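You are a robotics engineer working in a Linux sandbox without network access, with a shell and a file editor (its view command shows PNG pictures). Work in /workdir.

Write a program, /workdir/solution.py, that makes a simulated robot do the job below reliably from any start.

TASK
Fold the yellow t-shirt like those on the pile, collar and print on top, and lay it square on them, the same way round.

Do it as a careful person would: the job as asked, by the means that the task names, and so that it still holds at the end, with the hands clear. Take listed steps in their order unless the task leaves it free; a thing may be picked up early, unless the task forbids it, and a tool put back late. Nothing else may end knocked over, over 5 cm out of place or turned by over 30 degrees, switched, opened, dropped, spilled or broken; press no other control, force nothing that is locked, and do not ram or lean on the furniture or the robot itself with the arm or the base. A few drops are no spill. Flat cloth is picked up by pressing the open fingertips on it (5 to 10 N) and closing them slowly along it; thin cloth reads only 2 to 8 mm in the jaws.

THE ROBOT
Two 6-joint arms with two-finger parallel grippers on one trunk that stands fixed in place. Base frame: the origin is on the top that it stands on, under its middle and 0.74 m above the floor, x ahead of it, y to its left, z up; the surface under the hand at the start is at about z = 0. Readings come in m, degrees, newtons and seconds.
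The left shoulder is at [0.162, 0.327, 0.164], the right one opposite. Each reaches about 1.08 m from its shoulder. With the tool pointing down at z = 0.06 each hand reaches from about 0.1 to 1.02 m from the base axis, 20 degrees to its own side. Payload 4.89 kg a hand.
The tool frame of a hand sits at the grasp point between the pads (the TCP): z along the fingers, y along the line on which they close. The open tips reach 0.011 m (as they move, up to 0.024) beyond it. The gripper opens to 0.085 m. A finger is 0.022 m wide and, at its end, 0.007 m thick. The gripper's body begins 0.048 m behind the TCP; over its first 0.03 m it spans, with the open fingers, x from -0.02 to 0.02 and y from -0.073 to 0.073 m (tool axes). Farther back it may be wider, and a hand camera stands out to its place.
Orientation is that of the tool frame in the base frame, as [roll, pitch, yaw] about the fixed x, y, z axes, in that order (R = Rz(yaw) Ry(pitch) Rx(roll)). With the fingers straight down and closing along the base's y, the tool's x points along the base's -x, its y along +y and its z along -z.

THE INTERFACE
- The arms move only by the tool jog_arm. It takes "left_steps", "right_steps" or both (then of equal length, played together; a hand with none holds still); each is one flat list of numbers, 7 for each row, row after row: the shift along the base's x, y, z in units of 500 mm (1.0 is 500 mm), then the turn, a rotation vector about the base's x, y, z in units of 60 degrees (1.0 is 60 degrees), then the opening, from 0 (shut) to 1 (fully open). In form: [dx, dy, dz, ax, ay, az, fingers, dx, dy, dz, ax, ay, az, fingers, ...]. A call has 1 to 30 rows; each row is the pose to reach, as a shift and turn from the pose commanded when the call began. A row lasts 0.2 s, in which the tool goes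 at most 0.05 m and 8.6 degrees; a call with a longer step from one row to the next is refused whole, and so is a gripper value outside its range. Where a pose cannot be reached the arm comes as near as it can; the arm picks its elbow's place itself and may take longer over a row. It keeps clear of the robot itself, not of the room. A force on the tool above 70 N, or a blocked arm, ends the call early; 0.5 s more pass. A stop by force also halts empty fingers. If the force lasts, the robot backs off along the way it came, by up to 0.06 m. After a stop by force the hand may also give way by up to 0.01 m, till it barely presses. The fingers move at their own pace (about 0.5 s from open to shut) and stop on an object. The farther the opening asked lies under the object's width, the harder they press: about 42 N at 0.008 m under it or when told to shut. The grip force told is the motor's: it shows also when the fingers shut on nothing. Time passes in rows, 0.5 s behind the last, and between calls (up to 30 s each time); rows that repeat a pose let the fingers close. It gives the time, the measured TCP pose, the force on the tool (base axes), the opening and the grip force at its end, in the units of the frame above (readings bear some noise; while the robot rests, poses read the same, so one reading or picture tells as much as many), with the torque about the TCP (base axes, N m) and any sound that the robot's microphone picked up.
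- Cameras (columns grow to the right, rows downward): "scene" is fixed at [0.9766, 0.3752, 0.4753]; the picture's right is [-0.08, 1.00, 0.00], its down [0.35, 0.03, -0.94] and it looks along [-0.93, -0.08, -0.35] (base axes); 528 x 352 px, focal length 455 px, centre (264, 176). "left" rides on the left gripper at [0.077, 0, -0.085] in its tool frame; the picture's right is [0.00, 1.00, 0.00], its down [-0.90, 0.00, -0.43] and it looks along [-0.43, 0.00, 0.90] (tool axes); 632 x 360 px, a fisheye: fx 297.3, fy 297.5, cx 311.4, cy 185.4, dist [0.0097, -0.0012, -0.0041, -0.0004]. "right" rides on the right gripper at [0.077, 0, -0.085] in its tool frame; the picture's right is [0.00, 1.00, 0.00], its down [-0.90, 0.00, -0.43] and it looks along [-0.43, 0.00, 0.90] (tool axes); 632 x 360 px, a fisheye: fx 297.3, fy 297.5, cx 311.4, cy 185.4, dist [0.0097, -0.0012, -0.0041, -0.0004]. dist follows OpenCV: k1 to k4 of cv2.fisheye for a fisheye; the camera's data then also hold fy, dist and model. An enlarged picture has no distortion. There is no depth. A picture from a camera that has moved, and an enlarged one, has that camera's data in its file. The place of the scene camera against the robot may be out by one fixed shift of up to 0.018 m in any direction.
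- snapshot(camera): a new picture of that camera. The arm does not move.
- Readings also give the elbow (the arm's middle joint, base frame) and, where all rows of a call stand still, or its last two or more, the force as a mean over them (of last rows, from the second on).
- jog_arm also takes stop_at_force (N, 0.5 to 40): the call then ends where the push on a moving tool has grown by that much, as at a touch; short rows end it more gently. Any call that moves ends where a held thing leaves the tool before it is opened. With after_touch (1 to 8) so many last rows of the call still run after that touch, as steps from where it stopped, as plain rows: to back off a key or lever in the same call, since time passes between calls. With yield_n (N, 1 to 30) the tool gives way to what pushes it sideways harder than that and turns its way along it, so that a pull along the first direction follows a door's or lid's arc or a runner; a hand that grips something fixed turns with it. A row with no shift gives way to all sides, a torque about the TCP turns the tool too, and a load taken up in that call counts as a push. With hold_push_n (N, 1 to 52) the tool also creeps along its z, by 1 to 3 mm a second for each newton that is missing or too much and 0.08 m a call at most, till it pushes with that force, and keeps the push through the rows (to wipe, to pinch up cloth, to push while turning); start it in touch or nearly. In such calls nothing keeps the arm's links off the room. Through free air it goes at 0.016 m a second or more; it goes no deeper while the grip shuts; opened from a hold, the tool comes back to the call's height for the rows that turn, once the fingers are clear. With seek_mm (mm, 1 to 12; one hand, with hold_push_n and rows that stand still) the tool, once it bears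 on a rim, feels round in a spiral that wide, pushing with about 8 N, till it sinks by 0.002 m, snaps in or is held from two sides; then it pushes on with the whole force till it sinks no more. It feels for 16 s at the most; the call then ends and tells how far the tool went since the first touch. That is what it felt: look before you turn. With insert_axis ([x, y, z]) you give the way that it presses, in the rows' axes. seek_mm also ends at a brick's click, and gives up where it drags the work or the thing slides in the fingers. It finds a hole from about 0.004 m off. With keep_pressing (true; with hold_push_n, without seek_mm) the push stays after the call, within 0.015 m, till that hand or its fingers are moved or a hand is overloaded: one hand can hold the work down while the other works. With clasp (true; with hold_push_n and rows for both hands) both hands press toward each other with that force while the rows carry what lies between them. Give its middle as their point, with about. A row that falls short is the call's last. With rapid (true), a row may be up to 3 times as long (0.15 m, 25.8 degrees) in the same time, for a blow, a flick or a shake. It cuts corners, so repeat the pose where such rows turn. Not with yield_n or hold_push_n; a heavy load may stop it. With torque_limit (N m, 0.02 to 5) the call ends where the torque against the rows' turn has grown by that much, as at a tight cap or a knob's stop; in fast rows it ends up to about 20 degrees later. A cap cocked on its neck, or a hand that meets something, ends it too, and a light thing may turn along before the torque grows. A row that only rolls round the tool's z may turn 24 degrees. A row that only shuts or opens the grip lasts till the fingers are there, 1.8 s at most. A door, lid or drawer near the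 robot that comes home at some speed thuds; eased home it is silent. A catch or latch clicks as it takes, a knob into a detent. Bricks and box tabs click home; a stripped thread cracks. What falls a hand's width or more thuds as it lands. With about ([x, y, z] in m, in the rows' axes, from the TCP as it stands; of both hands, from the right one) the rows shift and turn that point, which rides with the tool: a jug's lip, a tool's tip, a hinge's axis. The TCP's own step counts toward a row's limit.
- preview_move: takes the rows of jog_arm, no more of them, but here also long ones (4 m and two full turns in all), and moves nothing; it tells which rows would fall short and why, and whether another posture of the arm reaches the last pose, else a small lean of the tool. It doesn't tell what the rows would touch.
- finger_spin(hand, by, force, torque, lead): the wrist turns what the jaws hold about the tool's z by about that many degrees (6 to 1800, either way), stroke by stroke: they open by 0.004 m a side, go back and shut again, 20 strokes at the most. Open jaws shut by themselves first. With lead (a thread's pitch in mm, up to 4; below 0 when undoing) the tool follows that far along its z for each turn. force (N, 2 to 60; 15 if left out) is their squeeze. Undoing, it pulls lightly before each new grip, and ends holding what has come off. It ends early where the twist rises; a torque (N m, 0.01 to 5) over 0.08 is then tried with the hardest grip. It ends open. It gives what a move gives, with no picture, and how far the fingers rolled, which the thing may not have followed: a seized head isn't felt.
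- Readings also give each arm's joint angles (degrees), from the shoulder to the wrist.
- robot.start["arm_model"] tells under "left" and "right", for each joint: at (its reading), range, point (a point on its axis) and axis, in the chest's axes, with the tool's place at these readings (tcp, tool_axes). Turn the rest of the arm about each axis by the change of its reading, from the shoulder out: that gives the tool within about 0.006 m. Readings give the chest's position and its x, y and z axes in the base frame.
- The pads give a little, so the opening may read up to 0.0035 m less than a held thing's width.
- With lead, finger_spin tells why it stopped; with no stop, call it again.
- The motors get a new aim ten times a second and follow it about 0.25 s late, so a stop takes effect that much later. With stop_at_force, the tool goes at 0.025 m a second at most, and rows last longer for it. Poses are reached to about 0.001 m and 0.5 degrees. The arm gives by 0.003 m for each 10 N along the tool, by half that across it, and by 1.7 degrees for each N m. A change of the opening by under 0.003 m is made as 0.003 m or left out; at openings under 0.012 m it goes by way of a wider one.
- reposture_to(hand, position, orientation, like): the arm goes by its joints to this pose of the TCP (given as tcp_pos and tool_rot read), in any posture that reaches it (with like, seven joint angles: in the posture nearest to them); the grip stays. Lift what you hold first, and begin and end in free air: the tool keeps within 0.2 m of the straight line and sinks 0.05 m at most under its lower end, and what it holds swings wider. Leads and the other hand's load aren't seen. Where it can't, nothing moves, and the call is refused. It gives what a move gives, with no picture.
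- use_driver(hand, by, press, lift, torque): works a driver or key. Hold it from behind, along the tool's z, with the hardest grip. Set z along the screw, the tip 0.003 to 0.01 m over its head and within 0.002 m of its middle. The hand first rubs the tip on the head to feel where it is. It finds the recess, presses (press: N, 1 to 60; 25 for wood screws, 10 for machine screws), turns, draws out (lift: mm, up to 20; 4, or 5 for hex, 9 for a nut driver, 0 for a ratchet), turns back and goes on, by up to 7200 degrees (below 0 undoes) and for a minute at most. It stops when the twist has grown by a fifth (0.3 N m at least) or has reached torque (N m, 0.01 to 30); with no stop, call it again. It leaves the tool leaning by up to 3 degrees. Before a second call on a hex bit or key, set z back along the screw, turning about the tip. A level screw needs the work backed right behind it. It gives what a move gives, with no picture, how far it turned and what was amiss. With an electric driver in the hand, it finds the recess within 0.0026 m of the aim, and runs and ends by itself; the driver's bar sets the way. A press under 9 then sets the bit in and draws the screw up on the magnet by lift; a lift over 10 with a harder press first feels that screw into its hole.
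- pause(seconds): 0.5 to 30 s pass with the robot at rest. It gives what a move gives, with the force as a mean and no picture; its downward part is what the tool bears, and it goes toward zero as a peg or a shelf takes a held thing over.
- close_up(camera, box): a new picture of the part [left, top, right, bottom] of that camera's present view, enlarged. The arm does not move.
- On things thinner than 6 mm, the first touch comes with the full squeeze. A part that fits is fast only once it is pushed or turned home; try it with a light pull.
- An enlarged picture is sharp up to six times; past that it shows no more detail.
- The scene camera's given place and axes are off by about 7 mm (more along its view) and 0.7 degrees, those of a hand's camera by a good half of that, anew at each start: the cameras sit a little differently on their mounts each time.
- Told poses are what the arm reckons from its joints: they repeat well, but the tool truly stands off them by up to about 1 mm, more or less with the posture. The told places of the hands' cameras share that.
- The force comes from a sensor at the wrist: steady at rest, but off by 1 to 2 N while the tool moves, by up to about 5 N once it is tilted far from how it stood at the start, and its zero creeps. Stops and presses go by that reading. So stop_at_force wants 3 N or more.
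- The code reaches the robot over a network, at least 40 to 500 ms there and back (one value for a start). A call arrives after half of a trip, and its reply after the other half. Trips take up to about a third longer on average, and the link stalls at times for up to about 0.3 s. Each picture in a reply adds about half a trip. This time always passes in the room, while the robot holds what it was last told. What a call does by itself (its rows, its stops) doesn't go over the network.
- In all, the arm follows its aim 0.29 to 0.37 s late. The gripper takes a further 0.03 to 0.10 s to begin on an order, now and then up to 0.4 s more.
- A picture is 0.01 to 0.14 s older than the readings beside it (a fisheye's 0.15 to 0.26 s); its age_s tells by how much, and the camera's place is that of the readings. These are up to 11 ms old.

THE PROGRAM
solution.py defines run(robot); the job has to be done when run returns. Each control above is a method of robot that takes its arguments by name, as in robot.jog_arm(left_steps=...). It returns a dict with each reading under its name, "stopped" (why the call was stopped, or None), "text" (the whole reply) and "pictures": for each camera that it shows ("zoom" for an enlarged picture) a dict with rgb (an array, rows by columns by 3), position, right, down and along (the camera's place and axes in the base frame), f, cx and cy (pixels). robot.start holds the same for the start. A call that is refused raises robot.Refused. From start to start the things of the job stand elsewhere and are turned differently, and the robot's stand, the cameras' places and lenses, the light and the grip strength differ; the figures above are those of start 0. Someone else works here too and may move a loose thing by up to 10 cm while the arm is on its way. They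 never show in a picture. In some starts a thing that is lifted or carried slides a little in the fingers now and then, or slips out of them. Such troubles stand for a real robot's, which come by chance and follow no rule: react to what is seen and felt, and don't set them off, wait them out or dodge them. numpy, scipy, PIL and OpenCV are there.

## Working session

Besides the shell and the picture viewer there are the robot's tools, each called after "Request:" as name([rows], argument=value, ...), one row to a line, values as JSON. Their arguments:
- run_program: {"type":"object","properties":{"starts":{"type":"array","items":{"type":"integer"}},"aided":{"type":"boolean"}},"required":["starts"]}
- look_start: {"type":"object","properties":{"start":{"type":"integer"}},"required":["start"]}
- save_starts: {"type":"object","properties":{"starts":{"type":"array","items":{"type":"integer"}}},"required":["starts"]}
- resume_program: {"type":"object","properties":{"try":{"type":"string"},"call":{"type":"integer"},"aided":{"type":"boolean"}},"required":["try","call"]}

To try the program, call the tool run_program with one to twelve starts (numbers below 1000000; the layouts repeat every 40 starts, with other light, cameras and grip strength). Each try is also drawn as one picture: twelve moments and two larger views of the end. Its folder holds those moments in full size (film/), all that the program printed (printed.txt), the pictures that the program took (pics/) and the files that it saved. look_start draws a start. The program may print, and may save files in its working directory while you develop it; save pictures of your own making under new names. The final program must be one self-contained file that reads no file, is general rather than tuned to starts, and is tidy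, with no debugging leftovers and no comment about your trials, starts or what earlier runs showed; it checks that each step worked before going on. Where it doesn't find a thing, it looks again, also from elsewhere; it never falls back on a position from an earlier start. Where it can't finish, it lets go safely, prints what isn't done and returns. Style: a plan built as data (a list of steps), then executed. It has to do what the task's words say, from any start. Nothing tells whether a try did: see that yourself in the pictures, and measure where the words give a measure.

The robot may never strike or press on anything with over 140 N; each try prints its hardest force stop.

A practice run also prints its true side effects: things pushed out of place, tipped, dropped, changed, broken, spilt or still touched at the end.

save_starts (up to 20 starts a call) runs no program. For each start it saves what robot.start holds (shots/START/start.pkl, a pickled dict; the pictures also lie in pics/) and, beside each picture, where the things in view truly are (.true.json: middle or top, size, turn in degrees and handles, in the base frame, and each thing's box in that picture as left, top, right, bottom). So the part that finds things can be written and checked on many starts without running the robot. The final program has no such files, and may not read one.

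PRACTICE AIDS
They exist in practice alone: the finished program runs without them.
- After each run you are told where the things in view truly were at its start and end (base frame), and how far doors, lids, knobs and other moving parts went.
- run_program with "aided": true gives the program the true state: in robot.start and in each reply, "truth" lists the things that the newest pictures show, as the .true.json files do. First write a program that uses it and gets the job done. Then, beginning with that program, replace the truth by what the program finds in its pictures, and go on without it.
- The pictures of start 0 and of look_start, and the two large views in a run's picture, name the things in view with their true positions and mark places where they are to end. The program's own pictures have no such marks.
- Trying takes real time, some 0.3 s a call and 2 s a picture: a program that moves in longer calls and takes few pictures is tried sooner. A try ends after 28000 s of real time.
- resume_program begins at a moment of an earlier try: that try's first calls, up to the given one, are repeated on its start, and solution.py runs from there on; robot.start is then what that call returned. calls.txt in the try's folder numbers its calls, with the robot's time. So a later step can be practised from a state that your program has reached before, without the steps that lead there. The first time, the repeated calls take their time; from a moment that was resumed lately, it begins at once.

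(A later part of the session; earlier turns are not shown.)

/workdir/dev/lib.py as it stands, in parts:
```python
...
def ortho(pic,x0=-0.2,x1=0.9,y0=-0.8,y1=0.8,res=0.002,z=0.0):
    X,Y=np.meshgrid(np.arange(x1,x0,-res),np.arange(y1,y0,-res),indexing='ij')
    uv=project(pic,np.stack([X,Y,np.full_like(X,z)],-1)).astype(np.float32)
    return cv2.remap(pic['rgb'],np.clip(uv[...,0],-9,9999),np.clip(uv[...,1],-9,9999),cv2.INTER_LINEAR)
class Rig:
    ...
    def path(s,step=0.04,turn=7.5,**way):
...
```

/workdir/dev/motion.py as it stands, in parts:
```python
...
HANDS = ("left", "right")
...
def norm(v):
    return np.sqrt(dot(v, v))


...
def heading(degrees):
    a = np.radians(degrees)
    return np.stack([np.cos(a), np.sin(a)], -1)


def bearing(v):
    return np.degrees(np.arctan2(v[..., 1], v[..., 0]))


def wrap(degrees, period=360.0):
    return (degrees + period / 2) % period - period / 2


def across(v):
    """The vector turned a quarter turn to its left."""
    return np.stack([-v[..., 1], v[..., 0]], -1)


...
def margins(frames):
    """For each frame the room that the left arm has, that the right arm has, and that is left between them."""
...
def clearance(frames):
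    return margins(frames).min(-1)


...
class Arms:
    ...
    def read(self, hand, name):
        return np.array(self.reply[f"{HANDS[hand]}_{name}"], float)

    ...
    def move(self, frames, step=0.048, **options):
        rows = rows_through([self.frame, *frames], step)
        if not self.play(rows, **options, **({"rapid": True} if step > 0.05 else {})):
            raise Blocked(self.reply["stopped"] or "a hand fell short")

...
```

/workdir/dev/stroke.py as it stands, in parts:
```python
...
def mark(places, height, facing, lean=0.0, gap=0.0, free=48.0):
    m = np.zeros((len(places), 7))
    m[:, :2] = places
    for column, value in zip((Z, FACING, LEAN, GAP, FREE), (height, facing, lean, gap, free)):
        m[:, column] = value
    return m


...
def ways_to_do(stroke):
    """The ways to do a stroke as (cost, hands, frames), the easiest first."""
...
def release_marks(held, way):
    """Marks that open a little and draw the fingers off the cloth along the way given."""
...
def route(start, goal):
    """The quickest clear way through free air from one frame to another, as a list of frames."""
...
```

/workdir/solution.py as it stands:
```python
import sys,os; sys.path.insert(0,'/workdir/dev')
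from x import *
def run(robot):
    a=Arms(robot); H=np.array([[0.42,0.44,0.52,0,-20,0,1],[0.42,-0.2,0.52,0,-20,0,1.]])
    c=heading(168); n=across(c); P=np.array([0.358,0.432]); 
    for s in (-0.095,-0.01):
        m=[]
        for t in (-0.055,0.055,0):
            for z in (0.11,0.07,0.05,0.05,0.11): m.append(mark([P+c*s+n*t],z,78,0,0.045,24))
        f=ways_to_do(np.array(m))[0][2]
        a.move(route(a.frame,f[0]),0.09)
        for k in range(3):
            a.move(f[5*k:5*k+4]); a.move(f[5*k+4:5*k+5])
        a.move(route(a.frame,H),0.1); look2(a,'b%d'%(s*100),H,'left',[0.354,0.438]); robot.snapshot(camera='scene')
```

View /workdir/dev/v.png

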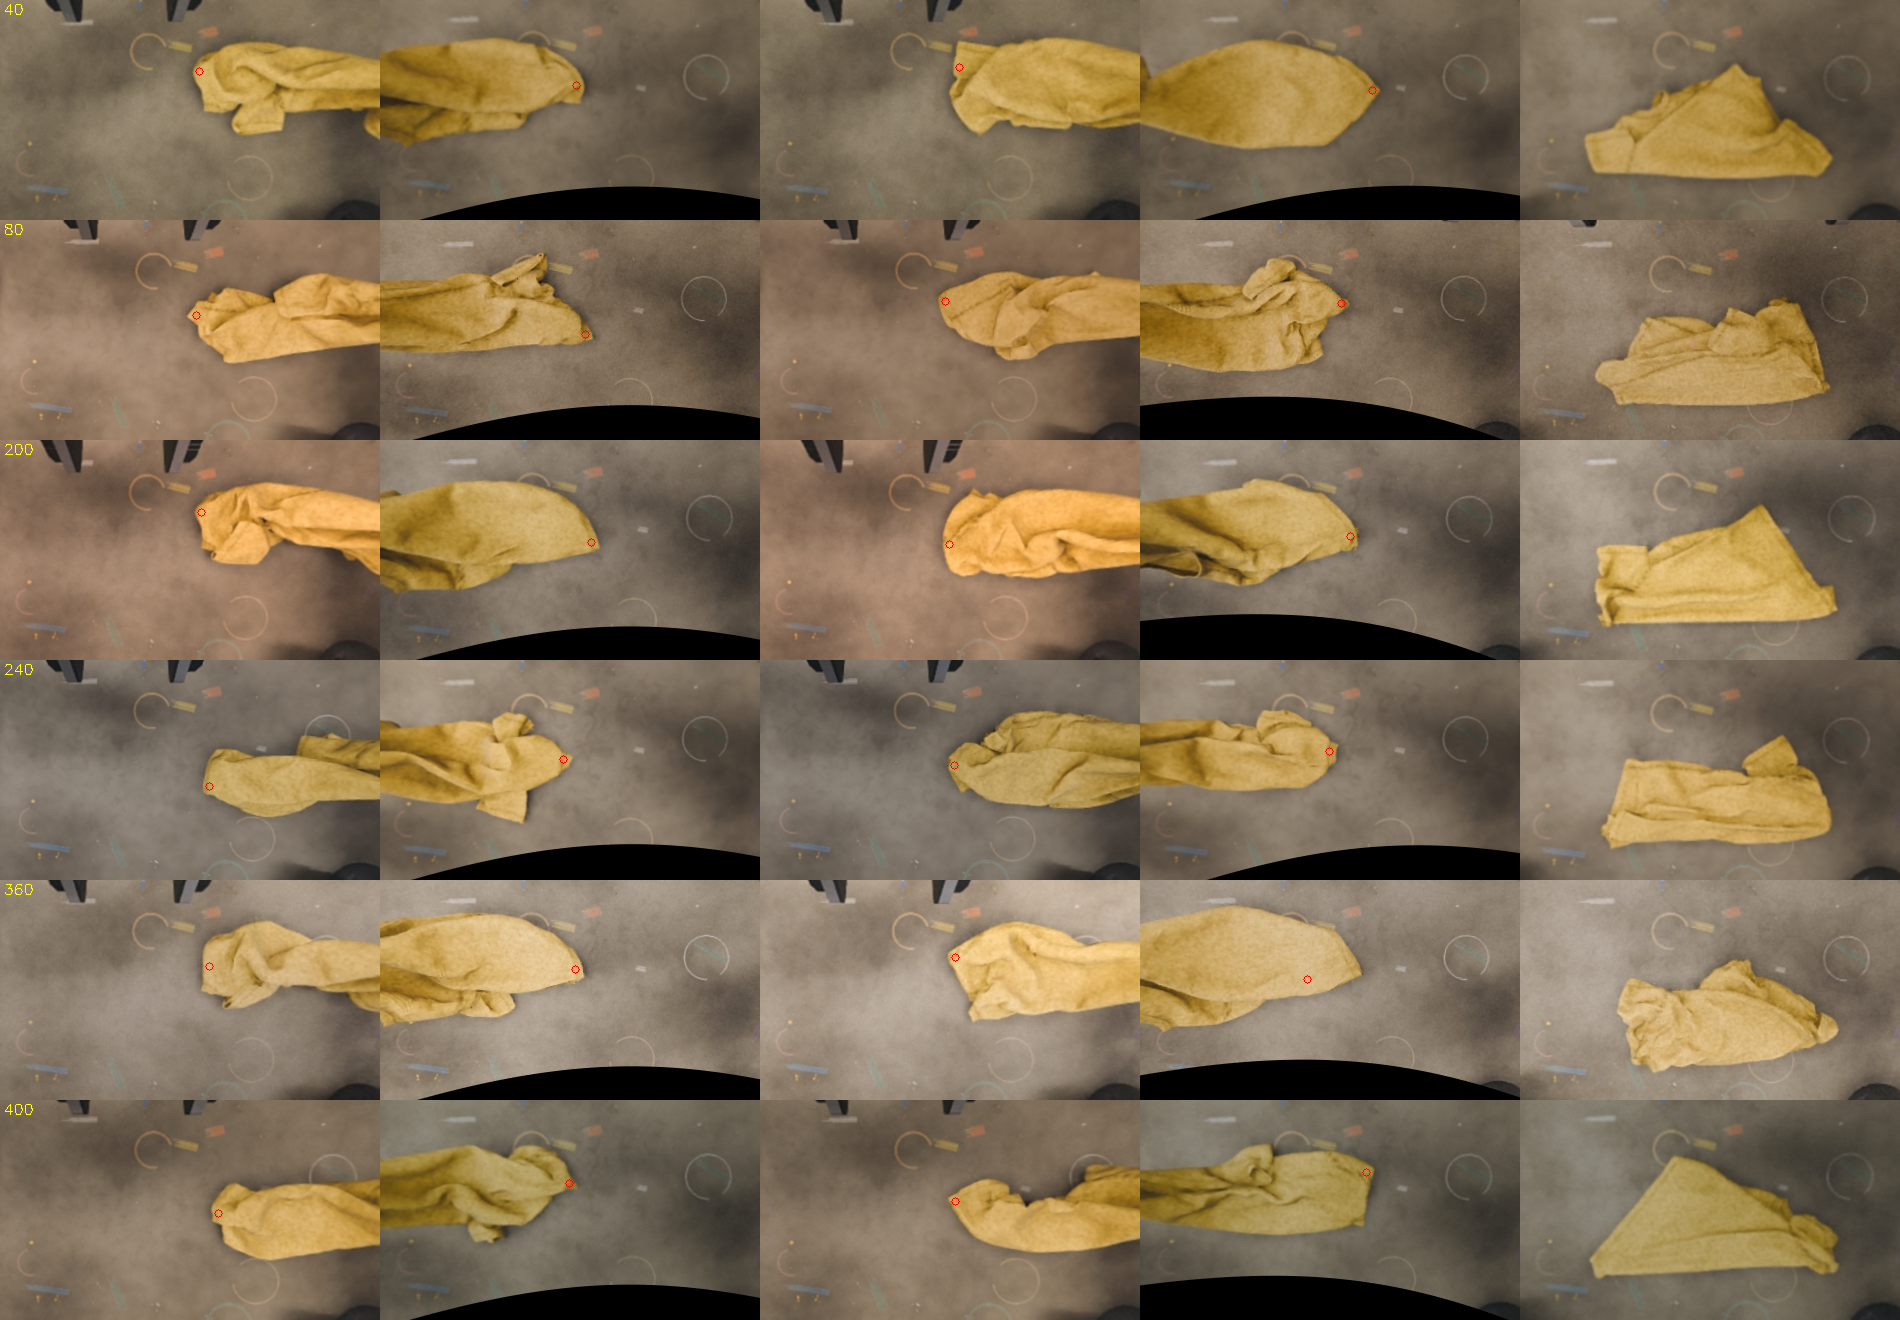

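```bash
cd /workdir; cat runs/007_start0/solution.py; python3 - <<'E'
import sys; sys.path.insert(0,'dev')
import lib,pickle,cv2,numpy as np
ims=[]
for k in (0,2,9,19,22,28):
    r=[]
    for c in 'lr':
        p=pickle.load(open(f'runs/007_start{k}/{c}.pkl','rb')); r.append(lib.ortho(p,-0.35,0.95,-1.0,1.0,0.004))
    ims.append(np.hstack(r))
print({k:(v if k!='rgb' else v.shape) for k,v in p.items()})
cv2.imwrite('dev/v.png',np.vstack([np.hstack(ims[i:i+2]) for i in (0,2,4)])[...,::-1])
E
```

```text
import sys,os; sys.path.insert(0,'/workdir/dev')
from lib import *
def run(robot):
    g=Rig(robot); g.log=lambda *a:None
    g.go(step=0.05,left=[([0.40,0.27,0.58],tool(0,-20))],right=[([0.40,-0.27,0.58],tool(0,-20))])
    g.snap('left','l'); g.snap('right','r')
    open('log.txt','w').write(g.r['text'])
    if os.getcwd().endswith('start0'):
        p=g.path(0.05,8,right=[([0.18,0.255,0.2],tool(60))])['right']; P0,R0=g.pos('right'),g.rot('right')
        r=robot.preview_move(right_steps=[float(v) for P,R,gr in p for v in list((P-P0)/0.5)+list(np.degrees((R*R0.inv()).as_rotvec())/60)+[gr]])
        print(r)
        g.go(step=0.05,right=[([0.18,0.255,0.2],tool(60))]); print(g.r['text'],g.r['stopped'])
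        g.go(step=0.05,right=[([0.12,0.3,0.2],tool(60))]); print(g.r['text'],g.r['stopped'])
{'position': array([ 0.3576, -0.2707,  0.6853]), 'right': array([-3.e-03,  1.e+00,  4.e-04]), 'down': array([0.9956, 0.0029, 0.0936]), 'along': array([ 9.360e-02,  7.000e-04, -9.956e-01]), 'f': 297.3, 'cx': 311.4, 'cy': 185.4, 'fy': 297.5, 'dist': array([ 0.0097, -0.0012, -0.0041, -0.0004]), 'model': 'fisheye', 'age_s': 0.257, 'rgb': (360, 632, 3)}
```

View /workdir/dev/v.png

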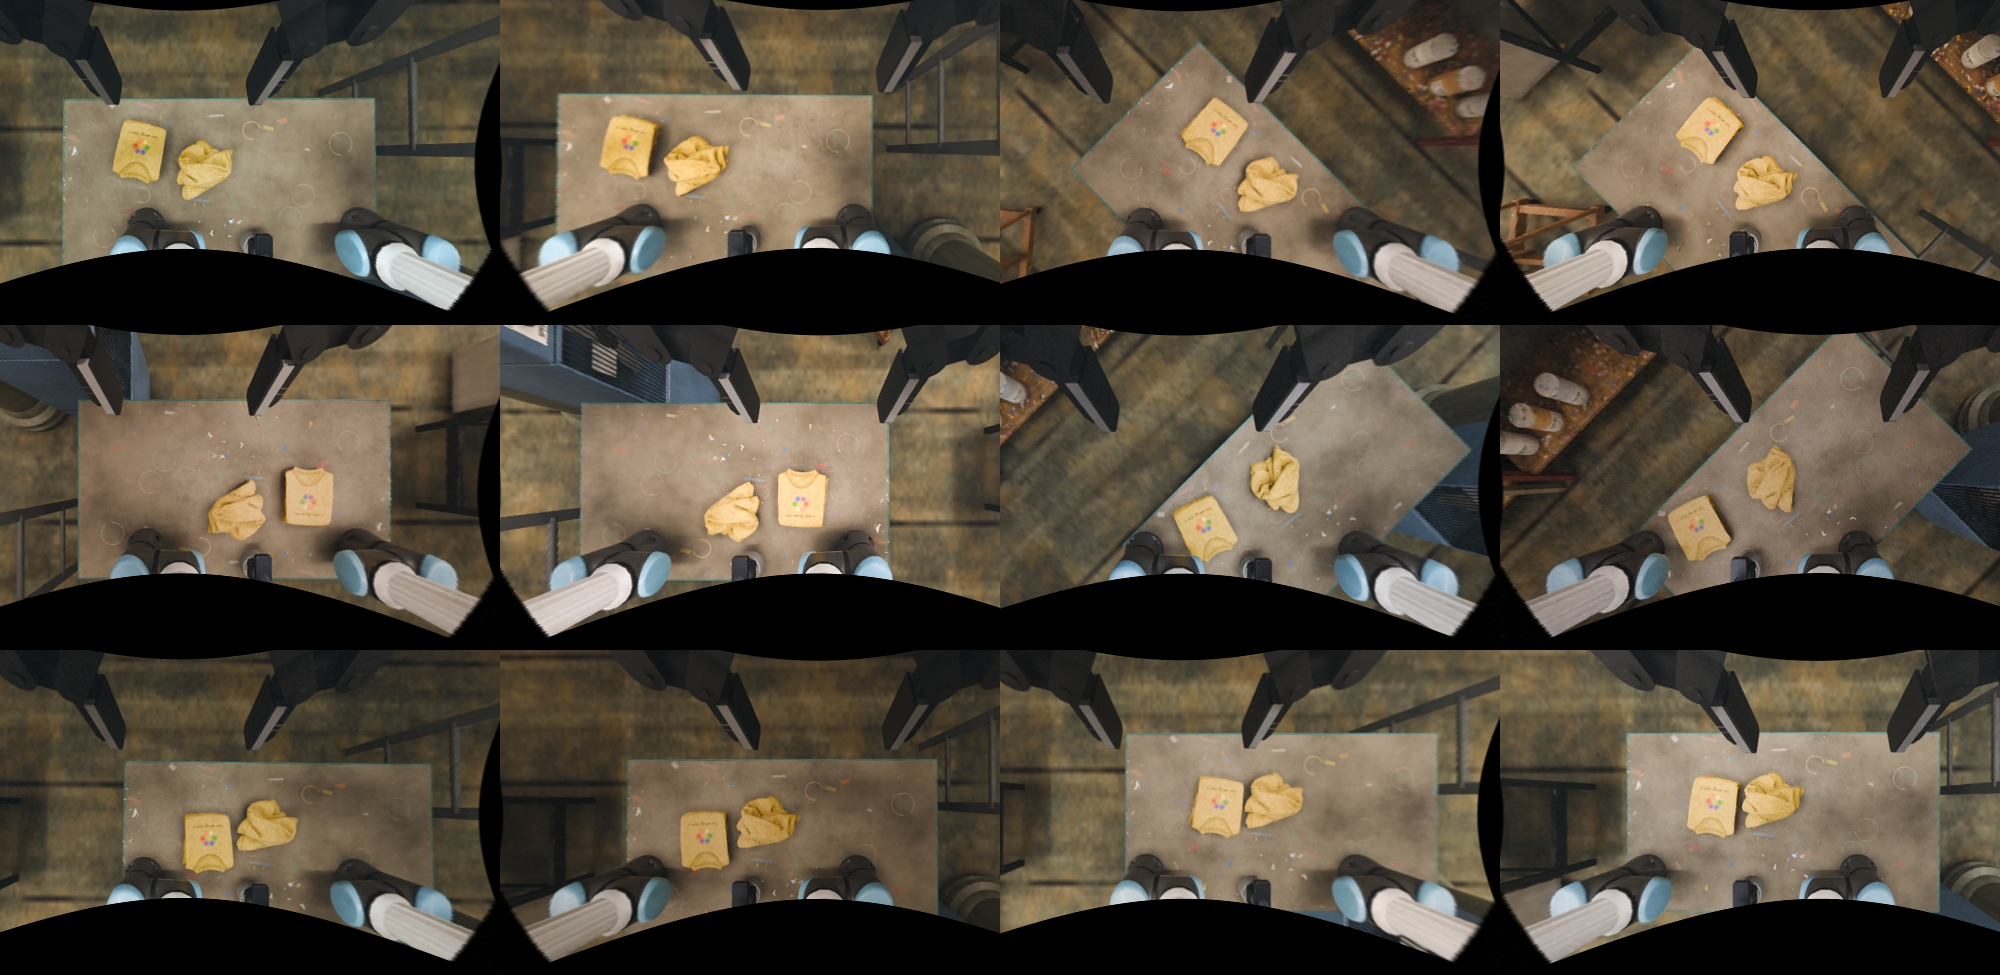

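```bash
cd /workdir; cat > dev/truth.py <<'E'
import json,glob,numpy as np
def layout(k):
    for f in sorted(glob.glob(f'/workdir/shots/{k%40}/pics/*.true.json')):
        T=json.load(open(f))['things']; P=[t for t in T if 'folded' in t['name']]; S=[t for t in T if 'own_corners' in t]
        if P: top=max(P,key=lambda t:t['centre'][2]); return np.array(top['centre'][:2]),top['yaw']+90,(np.array(S[0]['centre'][:2]) if S else None),top
E
cat > dev/t4.py <<'E'
from t3 import *
from truth import layout
def lay(pile,cdir,L=0.19,top=0.042,lean=35):
    c=heading(cdir); g=cdir; end=pile-c*(0.112-0.025); start=end+c*(L+0.015); o=np.array([-0.072,0.072])[:,None]*across(c); m=[mark(start+o,top+L+0.05,g)]
    for t in np.radians([0,15,30,45,60,75,90]):
        m.append(mark(start+(end-start)*np.sin(t)+o,top+0.008+(L+0.005)*np.cos(t)*(1-0.1*np.sin(t)),g,lean*t/np.pi*2,free=48))
    m+=release_marks(m[-1],np.array([g+180,g+180])); return np.array(m)
for k in range(40):
    p,c,h,t=layout(k); W=ways_to_do(lay(p,c)); f=W[0][2]
    print(k,p,int(wrap(c)),t['size'][:2],t['foot_top_z'][1],h,[(round(float(w[0]),1),w[1][0]) for w in W[:3]],clearance(f).min().round(3),f[7,:,4:6].ravel())
E
cd dev; python3 t4.py
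```

```text
0 [0.35 0.44] 168 [0.189, 0.229] 0.042 [0.29 0.2 ] [(0.2, 0), (0.3, 0), (0.5, 0)] 0.018 [  0. -35.  12.  35.]
1 [0.33 0.32] -148 [0.189, 0.229] 0.042 [0.43 0.05] [(0.0, 0), (0.7, 0), (0.9, 1)] 0.015 [  0. -35.   0.   5.]
2 [0.42 0.15] 141 [0.189, 0.229] 0.042 [ 0.22 -0.05] [(0.0, 0), (0.2, 1), (0.2, 1)] 0.014 [  0. -35.   0.  35.]
3 [0.31 0.29] -148 [0.189, 0.229] 0.042 [ 0.34 -0.01] [(0.2, 0), (0.7, 0), (0.7, 0)] 0.013 [  0. -35.  12.  20.]
4 [0.37 0.31] -176 [0.189, 0.229] 0.042 [0.41 0.05] [(0.1, 0), (0.5, 0), (0.6, 0)] 0.014 [  0. -35.  12.  35.]
5 [0.33 0.27] 172 [0.189, 0.229] 0.042 [ 0.39 -0.1 ] [(0.1, 0), (0.6, 0), (0.7, 0)] 0.013 [  0. -35.   0.  35.]
6 [0.46 0.19] -150 [0.189, 0.229] 0.042 [ 0.41 -0.1 ] [(0.2, 0), (0.3, 1), (0.6, 0)] 0.01 [  0. -35.   0.  20.]
7 [0.48 0.31] -149 [0.189, 0.229] 0.042 [ 0.47 -0.01] [(11.2, 0), (11.4, 0), (11.5, 0)] -0.018 [  0. -35.  24.   5.]
8 [0.34 0.27] 155 [0.189, 0.229] 0.042 [ 0.38 -0.09] [(0.1, 0), (0.6, 0), (0.7, 0)] 0.016 [  0. -35.   0.  35.]
9 [ 0.27 -0.2 ] -3 [0.189, 0.229] 0.042 [0.2  0.06] [(3.2, 1), (3.6, 1), (7.9, 1)] 0.013 [ 12.   5. -24. -35.]
10 [0.32 0.28] 156 [0.189, 0.229] 0.042 [ 0.4  -0.03] [(0.0, 0), (0.7, 0), (0.9, 1)] 0.014 [  0. -35.   0.  35.]
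11 [0.38 0.3 ] -178 [0.189, 0.229] 0.042 [ 0.48 -0.07] [(0.1, 0), (0.6, 0), (0.8, 0)] 0.015 [  0. -35.   0.  35.]
12 [0.38 0.27] -147 [0.189, 0.229] 0.042 [0.35 0.  ] [(0.2, 0), (0.3, 0), (0.4, 0)] 0.012 [  0. -35.  12.  20.]
13 [0.29 0.24] 178 [0.189, 0.229] 0.042 [ 0.34 -0.09] [(0.0, 0), (0.6, 0), (0.7, 0)] 0.019 [  0. -35.   0.  35.]
14 [0.34 0.27] 148 [0.189, 0.229] 0.042 [0.4  0.06] [(0.1, 0), (0.6, 0), (1.8, 1)] 0.014 [  0. -35.   0.  35.]
15 [0.43 0.26] -157 [0.189, 0.229] 0.042 [ 0.38 -0.04] [(0.2, 0), (0.6, 0), (0.6, 0)] 0.014 [  0. -35.  12.  20.]
16 [0.42 0.25] -169 [0.189, 0.229] 0.042 [ 0.31 -0.05] [(0.0, 0), (0.5, 0), (0.7, 0)] 0.014 [  0. -35.   0.  20.]
17 [0.38 0.31] -154 [0.189, 0.229] 0.042 [0.44 0.  ] [(0.3, 0), (0.5, 0), (0.5, 0)] 0.013 [  0. -35.  24.  20.]
18 [0.38 0.29] -152 [0.189, 0.229] 0.042 [ 0.32 -0.05] [(0.1, 0), (0.3, 0), (0.4, 0)] 0.018 [  0. -35.  12.  20.]Traceback (most recent call last):
  File "/workdir/dev/t4.py", line 9, in <module>
    p,c,h,t=layout(k); W=ways_to_do(lay(p,c)); f=W[0][2]
    ^^^^^^^
TypeError: cannot unpack non-iterable NoneType object
```

```bash
cd /workdir/dev; cat >> truth.py <<'E'
    return np.array([0.13,0.19]),-150,None,{'size':[0,0],'foot_top_z':[0,0]}
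E
sed -i 's/for k in range(40):/for k in ([7]+list(range(19,40)) if __name__=="__main__" else []):/; s/^    print(k,p.*/    print(k,p,int(wrap(c)),[(round(float(w[0]),1),w[1][0]) for w in W[:2]],margins(f).min(0)*100,clearance(f).argmin(),f[7,:,4:6].ravel())/' t4.py; python3 t4.py
```

```text
7 [0.48 0.31] -149 [(11.2, 0), (11.4, 0)] [ 3.46 -1.77  2.86] 13 [  0. -35.  24.   5.]
19 [0.13 0.19] -150 [(9.0, 0), (14.8, 0)] [-0.8  1.3  1.5] 5 [ 12.  65. -36. -20.]
20 [0.38 0.24] -164 [(0.1, 0), (0.5, 0)] [3.01 1.84 2.8 ] 11 [  0. -35.  12.  35.]
21 [0.51 0.41] 168 [(0.6, 0), (0.7, 0)] [5.37 1.3  2.67] 11 [  0. -35.  24.  35.]
22 [0.13 0.19] -150 [(9.0, 0), (14.8, 0)] [-0.8  1.3  1.5] 5 [ 12.  65. -36. -20.]
23 [0.48 0.17] 158 [(0.0, 0), (0.7, 0)] [5.65 6.86 1.9 ] 0 [  0. -35.   0.  35.]
24 [0.13 0.19] -150 [(9.0, 0), (14.8, 0)] [-0.8  1.3  1.5] 5 [ 12.  65. -36. -20.]
25 [0.13 0.19] -150 [(9.0, 0), (14.8, 0)] [-0.8  1.3  1.5] 5 [ 12.  65. -36. -20.]
26 [0.46 0.22] -157 [(0.2, 0), (0.7, 0)] [4.09 1.27 2.68] 12 [  0. -35.  12.  20.]
27 [0.3 0.3] 165 [(0.1, 0), (1.3, 0)] [3.12 6.53 1.63] 1 [  0. -35.   0.  35.]
28 [0.32 0.14] 171 [(0.0, 0), (0.5, 1)] [1.55 6.86 2.51] 1 [  0. -35.   0.  35.]
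29 [0.32 0.32] -163 [(0.0, 0), (0.2, 0)] [2.03 1.75 2.02] 11 [  0. -35.   0.  20.]
30 [0.47 0.15] 135 [(0.1, 0), (0.2, 1)] [5.47 6.86 1.58] 5 [  0. -35.   0.  35.]
31 [0.26 0.27] -165 [(0.1, 0), (2.2, 0)] [1.32 2.4  2.85] 1 [  0. -35.   0.  35.]
32 [0.33 0.26] -179 [(0.0, 0), (0.6, 0)] [3.58 2.96 1.79] 2 [  0. -35.   0.  35.]
33 [0.31 0.36] 167 [(0.3, 0), (4.3, 0)] [2.37 3.78 1.04] 0 [  0. -35.   0.  35.]
34 [0.32 0.24] 174 [(0.0, 0), (0.6, 0)] [3.87 6.86 1.39] 2 [  0. -35.   0.  35.]
35 [0.32 0.27] 169 [(0.2, 0), (0.6, 0)] [1.27 6.86 1.45] 1 [  0. -35.   0.  35.]
36 [0.47 0.21] -178 [(0.1, 0), (0.5, 0)] [4.25 2.95 2.81] 0 [  0. -35.  12.  35.]
37 [0.45 0.3 ] 158 [(0.1, 0), (0.7, 0)] [4.48 3.35 1.55] 0 [  0. -35.   0.  35.]
38 [0.3  0.32] 162 [(0.2, 0), (2.1, 1)] [2.74 5.88 1.6 ] 1 [  0. -35.   0.  35.]
39 [0.29 0.18] -178 [(0.0, 0), (0.6, 0)] [1.68 6.46 2.59] 1 [  0. -35.   0.  35.]
```

```bash
cd /workdir; cat > solution.py <<'E'
import sys,os; sys.path.insert(0,'/workdir/dev')
from x import *
SURVEY=np.array([[[0.40,0.27,0.58,0,-20,0,1],[0.40,-0.27,0.58,0,-20,0,1]],
 [[0.36,0.33,0.52,50,-20,0,1],[0.36,-0.33,0.52,-50,-20,0,1]],
 [[0.38,0.20,0.46,-50,-20,0,1],[0.38,-0.20,0.46,50,-20,0,1]]],float)
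def run(robot):
    sys.stdout=open('log.txt','w')
    a=Arms(robot); P=[]; T=[]
    for f in SURVEY:
        a.move(route(a.frame,f)+[f],0.1)
        for h in HANDS:
            r=robot.snapshot(camera=h); P.append(r['pictures'][h]); T+=r['truth']
    pickle.dump((P,T),open('survey.pkl','wb'))
E
python3 -c "
exec(open('solution.py').read()); print(margins(SURVEY))"
```

```text
[[0.04950844 0.04950844 0.356     ]
 [0.06958702 0.06958702 0.33807146]
 [0.09356081 0.09356081 0.15471062]]
```

Request:
run_program(starts=[2,9,19,21,22,23,24,25,30,28,7,14], aided=true)

```text
start 2: the program ran to its end; ended at 10 s after 9 calls; force stops 0; side effects: none; picture: runs/021_start2/film.png
truly, at the start (base frame, m): yellow painting t-shirt middle [0.221, -0.051, 0.026], its own corners (two of the hem, then the upper outer ends) [[0.203, -0.044, 0.001], [0.237, -0.102, 0.001], [0.259, -0.138, 0.005], [0.155, 0.022, 0.001]], the middle of its top edge [0.221, -0.166, 0.001], 24% lying open; folded yellow t-shirt middle [0.425, 0.147, 0.031], turned 51.0 degrees; folded yellow t-shirt middle [0.427, 0.152, 0.01], turned 48.0 degrees
truly, at the end (base frame, m): yellow painting t-shirt middle [0.221, -0.051, 0.026], its own corners (two of the hem, then the upper outer ends) [[0.203, -0.044, 0.001], [0.237, -0.102, 0.001], [0.259, -0.138, 0.005], [0.155, 0.022, 0.001]], the middle of its top edge [0.221, -0.166, 0.001], 24% lying open; folded yellow t-shirt middle [0.425, 0.147, 0.031], turned 51.0 degrees

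start 9: the program ran to its end; ended at 8 s after 9 calls; force stops 0; side effects: none; picture: runs/021_start9/film.png
truly, at the start (base frame, m): yellow painting t-shirt middle [0.204, 0.06, 0.026], its own corners (two of the hem, then the upper outer ends) [[0.223, 0.06, 0.001], [0.171, 0.101, 0.001], [0.138, 0.127, 0.005], [0.292, 0.015, 0.001]], the middle of its top edge [0.163, 0.167, 0.001], 24% lying open; folded yellow t-shirt middle [0.267, -0.203, 0.031], turned -93.0 degrees; folded yellow t-shirt middle [0.265, -0.214, 0.01], turned -95.0 degrees
truly, at the end (base frame, m): yellow painting t-shirt middle [0.204, 0.06, 0.026], its own corners (two of the hem, then the upper outer ends) [[0.223, 0.06, 0.001], [0.171, 0.101, 0.001], [0.138, 0.127, 0.005], [0.292, 0.015, 0.001]], the middle of its top edge [0.163, 0.167, 0.001], 24% lying open; folded yellow t-shirt middle [0.267, -0.203, 0.031], turned -93.0 degrees

start 19: the program ran to its end; ended at 11 s after 9 calls; force stops 0; side effects: none; picture: runs/021_start19/film.png
truly, at the start (base frame, m): yellow painting t-shirt middle [0.331, -0.095, 0.026], its own corners (two of the hem, then the upper outer ends) [[0.32, -0.11, 0.001], [0.385, -0.094, 0.001], [0.425, -0.083, 0.005], [0.242, -0.138, 0.001]], the middle of its top edge [0.442, -0.127, 0.001], 24% lying open
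truly, at the end (base frame, m): yellow painting t-shirt middle [0.331, -0.095, 0.026], its own corners (two of the hem, then the upper outer ends) [[0.32, -0.11, 0.001], [0.385, -0.094, 0.001], [0.425, -0.083, 0.005], [0.242, -0.138, 0.001]], the middle of its top edge [0.442, -0.127, 0.001], 24% lying open

start 21: the program ran to its end; ended at 8 s after 9 calls; force stops 0; side effects: none; picture: runs/021_start21/film.png
truly, at the start (base frame, m): yellow painting t-shirt middle [0.337, 0.139, 0.026], its own corners (two of the hem, then the upper outer ends) [[0.322, 0.151, 0.001], [0.338, 0.086, 0.001], [0.349, 0.045, 0.005], [0.295, 0.228, 0.001]], the middle of its top edge [0.304, 0.029, 0.001], 24% lying open; folded yellow t-shirt middle [0.509, 0.406, 0.031], turned 78.0 degrees; folded yellow t-shirt middle [0.515, 0.415, 0.01], turned 76.0 degrees
truly, at the end (base frame, m): yellow painting t-shirt middle [0.337, 0.139, 0.026], its own corners (two of the hem, then the upper outer ends) [[0.322, 0.151, 0.001], [0.338, 0.086, 0.001], [0.349, 0.045, 0.005], [0.295, 0.228, 0.001]], the middle of its top edge [0.304, 0.029, 0.001], 24% lying open

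start 22: the program ran to its end; ended at 7 s after 9 calls; force stops 0; side effects: none; picture: runs/021_start22/film.png
truly, at the start (base frame, m): yellow painting t-shirt middle [0.26, -0.055, 0.026], its own corners (two of the hem, then the upper outer ends) [[0.243, -0.047, 0.001], [0.272, -0.107, 0.001], [0.292, -0.145, 0.005], [0.199, 0.023, 0.001]], the middle of its top edge [0.252, -0.17, 0.001], 24% lying open
truly, at the end (base frame, m): yellow painting t-shirt middle [0.26, -0.055, 0.026], its own corners (two of the hem, then the upper outer ends) [[0.243, -0.047, 0.001], [0.272, -0.107, 0.001], [0.292, -0.145, 0.005], [0.199, 0.023, 0.001]], the middle of its top edge [0.252, -0.17, 0.001], 24% lying open

start 23: the program ran to its end; ended at 7 s after 9 calls; force stops 0; side effects: none; picture: runs/021_start23/film.png
truly, at the start (base frame, m): yellow painting t-shirt middle [0.236, -0.034, 0.026], its own corners (two of the hem, then the upper outer ends) [[0.219, -0.026, 0.001], [0.25, -0.085, 0.001], [0.27, -0.123, 0.005], [0.174, 0.043, 0.001]], the middle of its top edge [0.231, -0.149, 0.001], 24% lying open; folded yellow t-shirt middle [0.48, 0.166, 0.031], turned 68.0 degrees; folded yellow t-shirt middle [0.485, 0.174, 0.01], turned 66.0 degrees
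truly, at the end (base frame, m): yellow painting t-shirt middle [0.236, -0.034, 0.026], its own corners (two of the hem, then the upper outer ends) [[0.219, -0.026, 0.001], [0.25, -0.085, 0.001], [0.27, -0.123, 0.005], [0.174, 0.043, 0.001]], the middle of its top edge [0.231, -0.149, 0.001], 24% lying open; folded yellow t-shirt middle [0.48, 0.166, 0.031], turned 68.0 degrees

start 24: the program ran to its end; ended at 8 s after 9 calls; force stops 0; side effects: none; picture: runs/021_start24/film.png
truly, at the start (base frame, m): yellow painting t-shirt middle [0.319, -0.024, 0.026], its own corners (two of the hem, then the upper outer ends) [[0.301, -0.019, 0.001], [0.34, -0.073, 0.001], [0.366, -0.106, 0.005], [0.246, 0.043, 0.001]], the middle of its top edge [0.331, -0.138, 0.001], 24% lying open
truly, at the end (base frame, m): yellow painting t-shirt middle [0.319, -0.024, 0.026], its own corners (two of the hem, then the upper outer ends) [[0.301, -0.019, 0.001], [0.34, -0.073, 0.001], [0.366, -0.106, 0.005], [0.246, 0.043, 0.001]], the middle of its top edge [0.331, -0.138, 0.001], 24% lying open

start 25: the program ran to its end; ended at 11 s after 9 calls; force stops 0; side effects: none; picture: runs/021_start25/film.png
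truly, at the start (base frame, m): yellow painting t-shirt middle [0.346, -0.066, 0.026], its own corners (two of the hem, then the upper outer ends) [[0.328, -0.073, 0.001], [0.392, -0.093, 0.001], [0.432, -0.105, 0.005], [0.248, -0.055, 0.001]], the middle of its top edge [0.423, -0.151, 0.001], 24% lying open
truly, at the end (base frame, m): yellow painting t-shirt middle [0.346, -0.066, 0.026], its own corners (two of the hem, then the upper outer ends) [[0.328, -0.073, 0.001], [0.392, -0.093, 0.001], [0.432, -0.105, 0.005], [0.248, -0.055, 0.001]], the middle of its top edge [0.423, -0.151, 0.001], 24% lying open; folded yellow t-shirt middle [0.284, 0.243, 0.031], turned 88.0 degrees

start 30: the program ran to its end; ended at 7 s after 9 calls; force stops 0; side effects: none; picture: runs/021_start30/film.png
truly, at the start (base frame, m): yellow painting t-shirt middle [0.223, 0.051, 0.026], its own corners (two of the hem, then the upper outer ends) [[0.211, 0.066, 0.001], [0.21, 0.0, 0.001], [0.21, -0.043, 0.005], [0.205, 0.149, 0.001]], the middle of its top edge [0.163, -0.047, 0.001], 24% lying open; folded yellow t-shirt middle [0.472, 0.149, 0.031], turned 45.0 degrees; folded yellow t-shirt middle [0.48, 0.155, 0.01], turned 42.0 degrees
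truly, at the end (base frame, m): yellow painting t-shirt middle [0.223, 0.051, 0.026], its own corners (two of the hem, then the upper outer ends) [[0.211, 0.066, 0.001], [0.21, 0.0, 0.001], [0.21, -0.043, 0.005], [0.205, 0.149, 0.001]], the middle of its top edge [0.163, -0.047, 0.001], 24% lying open; folded yellow t-shirt middle [0.472, 0.149, 0.031], turned 45.0 degrees

start 28: the program ran to its end; ended at 7 s after 9 calls; force stops 0; side effects: none; picture: runs/021_start28/film.png
truly, at the start (base frame, m): yellow painting t-shirt middle [0.346, -0.073, 0.026], its own corners (two of the hem, then the upper outer ends) [[0.327, -0.067, 0.001], [0.366, -0.122, 0.001], [0.39, -0.156, 0.005], [0.274, -0.004, 0.001]], the middle of its top edge [0.355, -0.187, 0.001], 24% lying open; folded yellow t-shirt middle [0.322, 0.136, 0.031], turned 81.0 degrees; folded yellow t-shirt middle [0.325, 0.15, 0.01], turned 79.0 degrees
truly, at the end (base frame, m): yellow painting t-shirt middle [0.346, -0.073, 0.026], its own corners (two of the hem, then the upper outer ends) [[0.327, -0.067, 0.001], [0.366, -0.122, 0.001], [0.39, -0.156, 0.005], [0.274, -0.004, 0.001]], the middle of its top edge [0.355, -0.187, 0.001], 24% lying open; folded yellow t-shirt middle [0.322, 0.136, 0.031], turned 81.0 degrees

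start 7: the program ran to its end; ended at 6 s after 9 calls; force stops 0; side effects: none; picture: runs/021_start7/film.png
truly, at the start (base frame, m): yellow painting t-shirt middle [0.474, -0.008, 0.026], its own corners (two of the hem, then the upper outer ends) [[0.456, -0.001, 0.001], [0.49, -0.059, 0.001], [0.512, -0.095, 0.005], [0.407, 0.065, 0.001]], the middle of its top edge [0.475, -0.123, 0.001], 24% lying open; folded yellow t-shirt middle [0.478, 0.311, 0.031], turned 121.0 degrees; folded yellow t-shirt middle [0.475, 0.322, 0.01], turned 118.0 degrees
truly, at the end (base frame, m): yellow painting t-shirt middle [0.474, -0.008, 0.026], its own corners (two of the hem, then the upper outer ends) [[0.456, -0.001, 0.001], [0.49, -0.059, 0.001], [0.512, -0.095, 0.005], [0.407, 0.065, 0.001]], the middle of its top edge [0.475, -0.123, 0.001], 24% lying open

start 14: the program ran to its end; ended at 7 s after 9 calls; force stops 0; side effects: none; picture: runs/021_start14/film.png
truly, at the start (base frame, m): yellow painting t-shirt middle [0.403, 0.06, 0.026], its own corners (two of the hem, then the upper outer ends) [[0.384, 0.058, 0.001], [0.441, 0.022, 0.001], [0.477, 0.0, 0.005], [0.311, 0.095, 0.001]], the middle of its top edge [0.457, -0.042, 0.001], 24% lying open; folded yellow t-shirt middle [0.336, 0.268, 0.031], turned 58.0 degrees; folded yellow t-shirt middle [0.343, 0.27, 0.01], turned 56.0 degrees
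truly, at the end (base frame, m): yellow painting t-shirt middle [0.403, 0.06, 0.026], its own corners (two of the hem, then the upper outer ends) [[0.384, 0.058, 0.001], [0.441, 0.022, 0.001], [0.477, 0.0, 0.005], [0.311, 0.095, 0.001]], the middle of its top edge [0.457, -0.042, 0.001], 24% lying open; folded yellow t-shirt middle [0.336, 0.268, 0.031], turned 58.0 degrees
```

```bash
cd /workdir; cat > dev/vision.py <<'E'
import cv2
from scipy import ndimage
from scipy.optimize import least_squares
from motion import *

# ---------------------------------------------------------------- pictures
CAMERA_IN_TOOL = np.array([0.077, 0.0, -0.085])


class Grid:
    """A raster on the table: columns run along x, rows along y."""

    def __init__(self, centre, half, step):
        self.step, self.origin = step, np.asarray(centre, float) - half
        columns, rows = np.ceil(2 * np.broadcast_to(half, 2) / step).astype(int)
        self.points = self.place(np.stack(np.meshgrid(np.arange(columns), np.arange(rows)), -1))

    def place(self, pixels):
        return self.origin + self.step * np.asarray(pixels, float)

    def sample(self, image, places):
        column, row = np.moveaxis((places - self.origin) / self.step, -1, 0)
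        return ndimage.map_coordinates(np.asarray(image, np.float32), [row, column], order=1, mode="nearest")


class Box:
    """A rectangle on the table; its first axis has the given bearing."""

    def __init__(self, centre, angle, half):
        self.centre, self.angle, self.half = np.asarray(centre, float), angle, np.asarray(half, float)
        self.axes = np.array([heading(angle), heading(angle + 90)])

    def local(self, places):
        return (places - self.centre) @ self.axes.T

    def place(self, local):
        return self.centre + np.asarray(local, float) @ self.axes

    def outside(self, places):
        """How far places lie outside the box (below zero: inside)."""
        return (abs(self.local(places)) - self.half).max(-1)


class Picture:
    def __init__(self, data, hand):
        self.data, self.hand = data, hand
        self.told_axes = np.stack([data["right"], data["down"], data["along"]], -1)

    def camera(self, mounts):
        """The camera's place and axes, given the shift and turn of each camera on its mount."""
        shift, turn = mounts[self.hand].reshape(2, 3)
        return self.data["position"] + self.told_axes @ shift, self.told_axes @ Rotation.from_rotvec(turn).as_matrix()

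    def pixels(self, mounts, places, height):
        position, axes = self.camera(mounts)
        x, y, z = np.moveaxis((places - position[:2]) @ axes[:2] + (height - position[2]) * axes[2], -1, 0)
        scale = 1 / np.maximum(z, 1e-6)
        if self.data.get("model") == "fisheye":
            off_axis = np.hypot(x, y) + 1e-9
            angle = np.minimum(np.arctan2(off_axis, z), 1.4)
            scale = angle * np.polyval([*self.data["dist"][::-1], 1], angle ** 2) / off_axis
        return np.stack([self.data["cx"] + self.data["f"] * x * scale,
                         self.data["cy"] + self.data.get("fy", self.data["f"]) * y * scale], -1)

    def from_above(self, mounts, grid, height=0.0):
        """The picture drawn on the grid, as if all that it shows lay at this height; black where it shows nothing."""
        pixels = np.clip(self.pixels(mounts, grid.points, height), -9, 9999).astype(np.float32)
        return cv2.remap(self.data["rgb"], pixels, None, cv2.INTER_LINEAR).astype(np.float32)


def blur(image, sigma):
    return cv2.GaussianBlur(np.asarray(image, np.float32), (0, 0), sigma)


def disc(radius):
    return cv2.getStructuringElement(cv2.MORPH_ELLIPSE, (2 * radius + 1,) * 2)


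def balanced(image, where):
    """The image with its colours relative to the typical colour of the given part, which is mostly bare table."""
    return image / np.median(image[where & (image.min(-1) > 15)], 0)


def yellowness(image):
    warm = 0.4 * image[..., 0] + 0.6 * image[..., 1]
    return (warm - image[..., 2]) / (warm + 0.15) * (image[..., 0] > 0.8 * image[..., 1])


def find_table(images, grid):
    """The table top as a box, from the teal line round its rim; None where too little of that line shows."""
    line = 0
    for image in images:
        image = balanced(image, norm(grid.points - (0.22, 0)) < 0.25) + 0.1
        teal = np.minimum(image[..., 1], 1.1 * image[..., 2]) / image[..., 0]
        ridge = cv2.morphologyEx(blur(teal, 0.7), cv2.MORPH_TOPHAT, disc(4))
        line = line + ((ridge > 0.1) & (teal > 1.1) & (image[..., 1] > 0.5))
    places, weights = grid.points[line > 0], np.minimum(line[line > 0], 3) / 3
    edges = np.arange(0.04, 1.3, 0.004)
    angles = np.arange(0, 90, 0.5)[:, None] + [0, 90, 180, 270]
    votes = np.array([np.histogram(places @ way, edges, weights=weights)[0] for way in heading(angles.ravel())])
    votes = ndimage.gaussian_filter1d(votes, 1, axis=-1).reshape(*angles.shape, -1)
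    votes = (votes - ndimage.median_filter(votes, (1, 1, 21))) * grid.step
    best = votes.max(-1).sum(-1).argmax()
    seen = votes[best].max(-1) > 0.1
    if seen.sum() < 2:
        return None
    far = np.where(seen, edges[votes[best].argmax(-1)] + 0.002, np.where(heading(angles[best])[:, 0] < 0.3, 0.6, 0.4))
    middle = (far[:2] - far[2:]) / 2 @ heading(angles[best, :2])
    return Box(middle, angles[best, 0], (far[:2] + far[2:]) / 2)


def find_mounts(pictures, images, grid, table):
    """Each hand camera's true seat on its mount, from where the table's marks show in different pictures."""
    layers, pairs = [], []
    top = table.outside(grid.points) < -0.01
    for image in images:
        image = balanced(image, top)
        grey = blur(image.mean(-1), 0.7) + 0.05
        plain = top & (yellowness(blur(image, 2)) < 0.15) & (abs(np.log(blur(grey, 4))) < 0.45)
        plain = cv2.erode(plain.astype(np.uint8), disc(12))
        layers.append((np.clip(128 + 400 * (grey / blur(grey, 5) - 1), 0, 255).astype(np.uint8), plain))
    for i, j in zip(*np.triu_indices(len(images), 1)):
        marks = cv2.goodFeaturesToTrack(layers[i][0], 60, 0.03, 10, mask=layers[i][1] & layers[j][1])
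        if marks is not None:
            there, found, _ = cv2.calcOpticalFlowPyrLK(layers[i][0], layers[j][0], marks, None, maxLevel=2)
            back = cv2.calcOpticalFlowPyrLK(layers[j][0], layers[i][0], there, None, maxLevel=2)[0]
            good = (found > 0) & (norm(back - marks) < 0.3) & (norm(there - marks) * grid.step < 0.03)
            pairs.append(((i, grid.place(marks[good])), (j, grid.place(there[good]))))

    def corrected(mounts, index, places):
        picture = pictures[index]
        rays = (np.pad(places, ((0, 0), (0, 1))) - picture.data["position"]) @ picture.told_axes
        position, axes = picture.camera(mounts)
        rays = rays @ axes.T
        return position[:2] - rays[:, :2] * position[2] / rays[:, 2:]

    def misfit(values):
        mounts = values.reshape(2, 6) * np.repeat([0.004, 0.007], 3)
        return np.concatenate([values / 2] + [(corrected(mounts, *a) - corrected(mounts, *b)).ravel() / 0.001
                                              for a, b in pairs])
    values = least_squares(misfit, np.zeros(12), loss="soft_l1").x
    fit = least_squares(misfit, values, loss="cauchy")
    find_mounts.info = (len(fit.fun) // 2, np.median(abs(misfit(np.zeros(12)))), np.median(abs(fit.fun)))
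    return fit.x.reshape(2, 6) * np.repeat([0.004, 0.007], 3)
E
cat > dev/t5.py <<'E'
from vision import *
import pickle,glob,time
np.set_printoptions(precision=3,suppress=True,linewidth=160)
G=Grid((0.3,0),np.array([0.65,0.95]),0.0025); out=[]
def show(im): return np.clip(im,0,255).astype(np.uint8).transpose(1,0,2)[::-1,::-1,::-1].copy()
for d in sorted(glob.glob('/workdir/runs/021_*')):
    P,T=pickle.load(open(d+'/survey.pkl','rb')); P=[Picture(p,i%2) for i,p in enumerate(P)]; t=time.time(); M=np.zeros((2,6))
    I=[p.from_above(M,G) for p in P]; tb=find_table(I,G); M=find_mounts(P,I,G,tb)
    I=[p.from_above(M,G) for p in P]; tb=find_table(I,G)
    print(d[-7:],tb.centre,tb.angle,tb.half*2,np.round(find_mounts.info,2),(M*1000).round(1).ravel(),round(time.time()-t,1))
    im=np.median(I,0).astype(np.uint8); c=(tb.place(np.array([[1,1],[1,-1],[-1,-1],[-1,1]])*tb.half)-G.origin)/G.step
    cv2.polylines(im,[c.astype(np.int32)],True,(255,0,0),1); im=show(im); cv2.putText(im,d[-7:],(5,20),0,0.7,(0,255,255),1); out.append(cv2.resize(im,None,fx=0.6,fy=0.6,interpolation=cv2.INTER_AREA))
    pickle.dump((M,tb),open(d+'/cal.pkl','wb'))
cv2.imwrite('v.png',np.vstack([np.hstack(out[i:i+4]) for i in (0,4,8)]))
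E
cd dev; python3 t5.py
```

```text
start14 [ 0.26  -0.022] 0.0 [0.716 1.248] [210.     2.37   0.64] [ 3.7 -6.6  1.1 -7.5  1.6 -0.6  2.   2.7 -4.2  0.3 -0.   2.8] 1.9
start19 [ 0.266 -0.184] 45.0 [0.712 1.248] [155.     2.56   0.3 ] [ 3.5  6.4  8.8  3.3 -5.1  1.4 -1.6 -2.3  4.  -5.3  6.6  4.5] 1.4
_start2 [0.098 0.016] 45.0 [1.244 0.712] [158.     3.52   0.34] [ -1.   -1.5   8.7 -10.5  -3.4   1.8   2.4  -3.1  -0.7  -9.1  -2.9  -1.3] 1.5
start21 [0.151 0.063] 45.5 [1.502 0.716] [193.     7.18   0.41] [  0.1  -2.    0.2 -14.9  12.1  -5.4   1.2   0.3  10.9 -11.9  -1.   -2.4] 1.6
start22 [ 0.16 -0.12] 0.0 [0.716 1.244] [209.     5.58   0.75] [  4.9 -12.7  -5.  -25.   -3.9 -12.6   4.4  -3.9  -3.8  -6.2   2.6   2. ] 1.8
start23 [0.096 0.011] 45.0 [1.252 0.716] [181.     2.78   0.8 ] [  3.  -16.3 -10.9 -18.4   2.5  -5.8   2.   -1.5  -3.1  -3.3  -0.7   2.6] 1.5
start24 [ 0.16  -0.018] 0.0 [0.716 1.248] [209.     3.95   0.64] [  1.1 -10.7  -6.   -9.9  -1.    0.3  -3.7   2.3   1.7  -7.4  10.3 -12.5] 1.6
start25 [ 0.26 -0.12] 0.0 [0.716 1.244] [171.     4.15   0.35] [  1.4  -0.9   1.9  -3.1  -7.8  -0.5  -3.1   3.6 -10.4  -7.4   7.1   0.8] 1.6
start28 [ 0.262 -0.122] 0.0 [0.712 1.248] [208.     4.08   0.75] [  1.5 -13.7  -4.9 -15.2   1.9  -4.9   5.    0.2   2.7   1.8   4.7   2.5] 1.7
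start30 [0.114 0.029] 45.0 [1.402 0.716] [169.     4.15   0.8 ] [ -2.5 -14.9  -0.3 -19.    7.1  -5.9   3.8   0.5   1.8  -6.3  -5.6   6. ] 2.0
_start7 [ 0.31 -0.07] 0.0 [0.712 1.248] [163.     4.08   0.57] [  6.6  -6.8   5.5 -12.6   3.2  -5.6   1.1  -4.3   7.6  -6.9   3.3   2.3] 1.7
_start9 [0.291 0.069] 89.5 [1.244 0.712] [189.     4.15   0.55] [  0.3 -11.7  -0.1  -6.7   3.    2.8   0.2  -4.2  -5.2  -9.    3.2   5. ] 1.7
```

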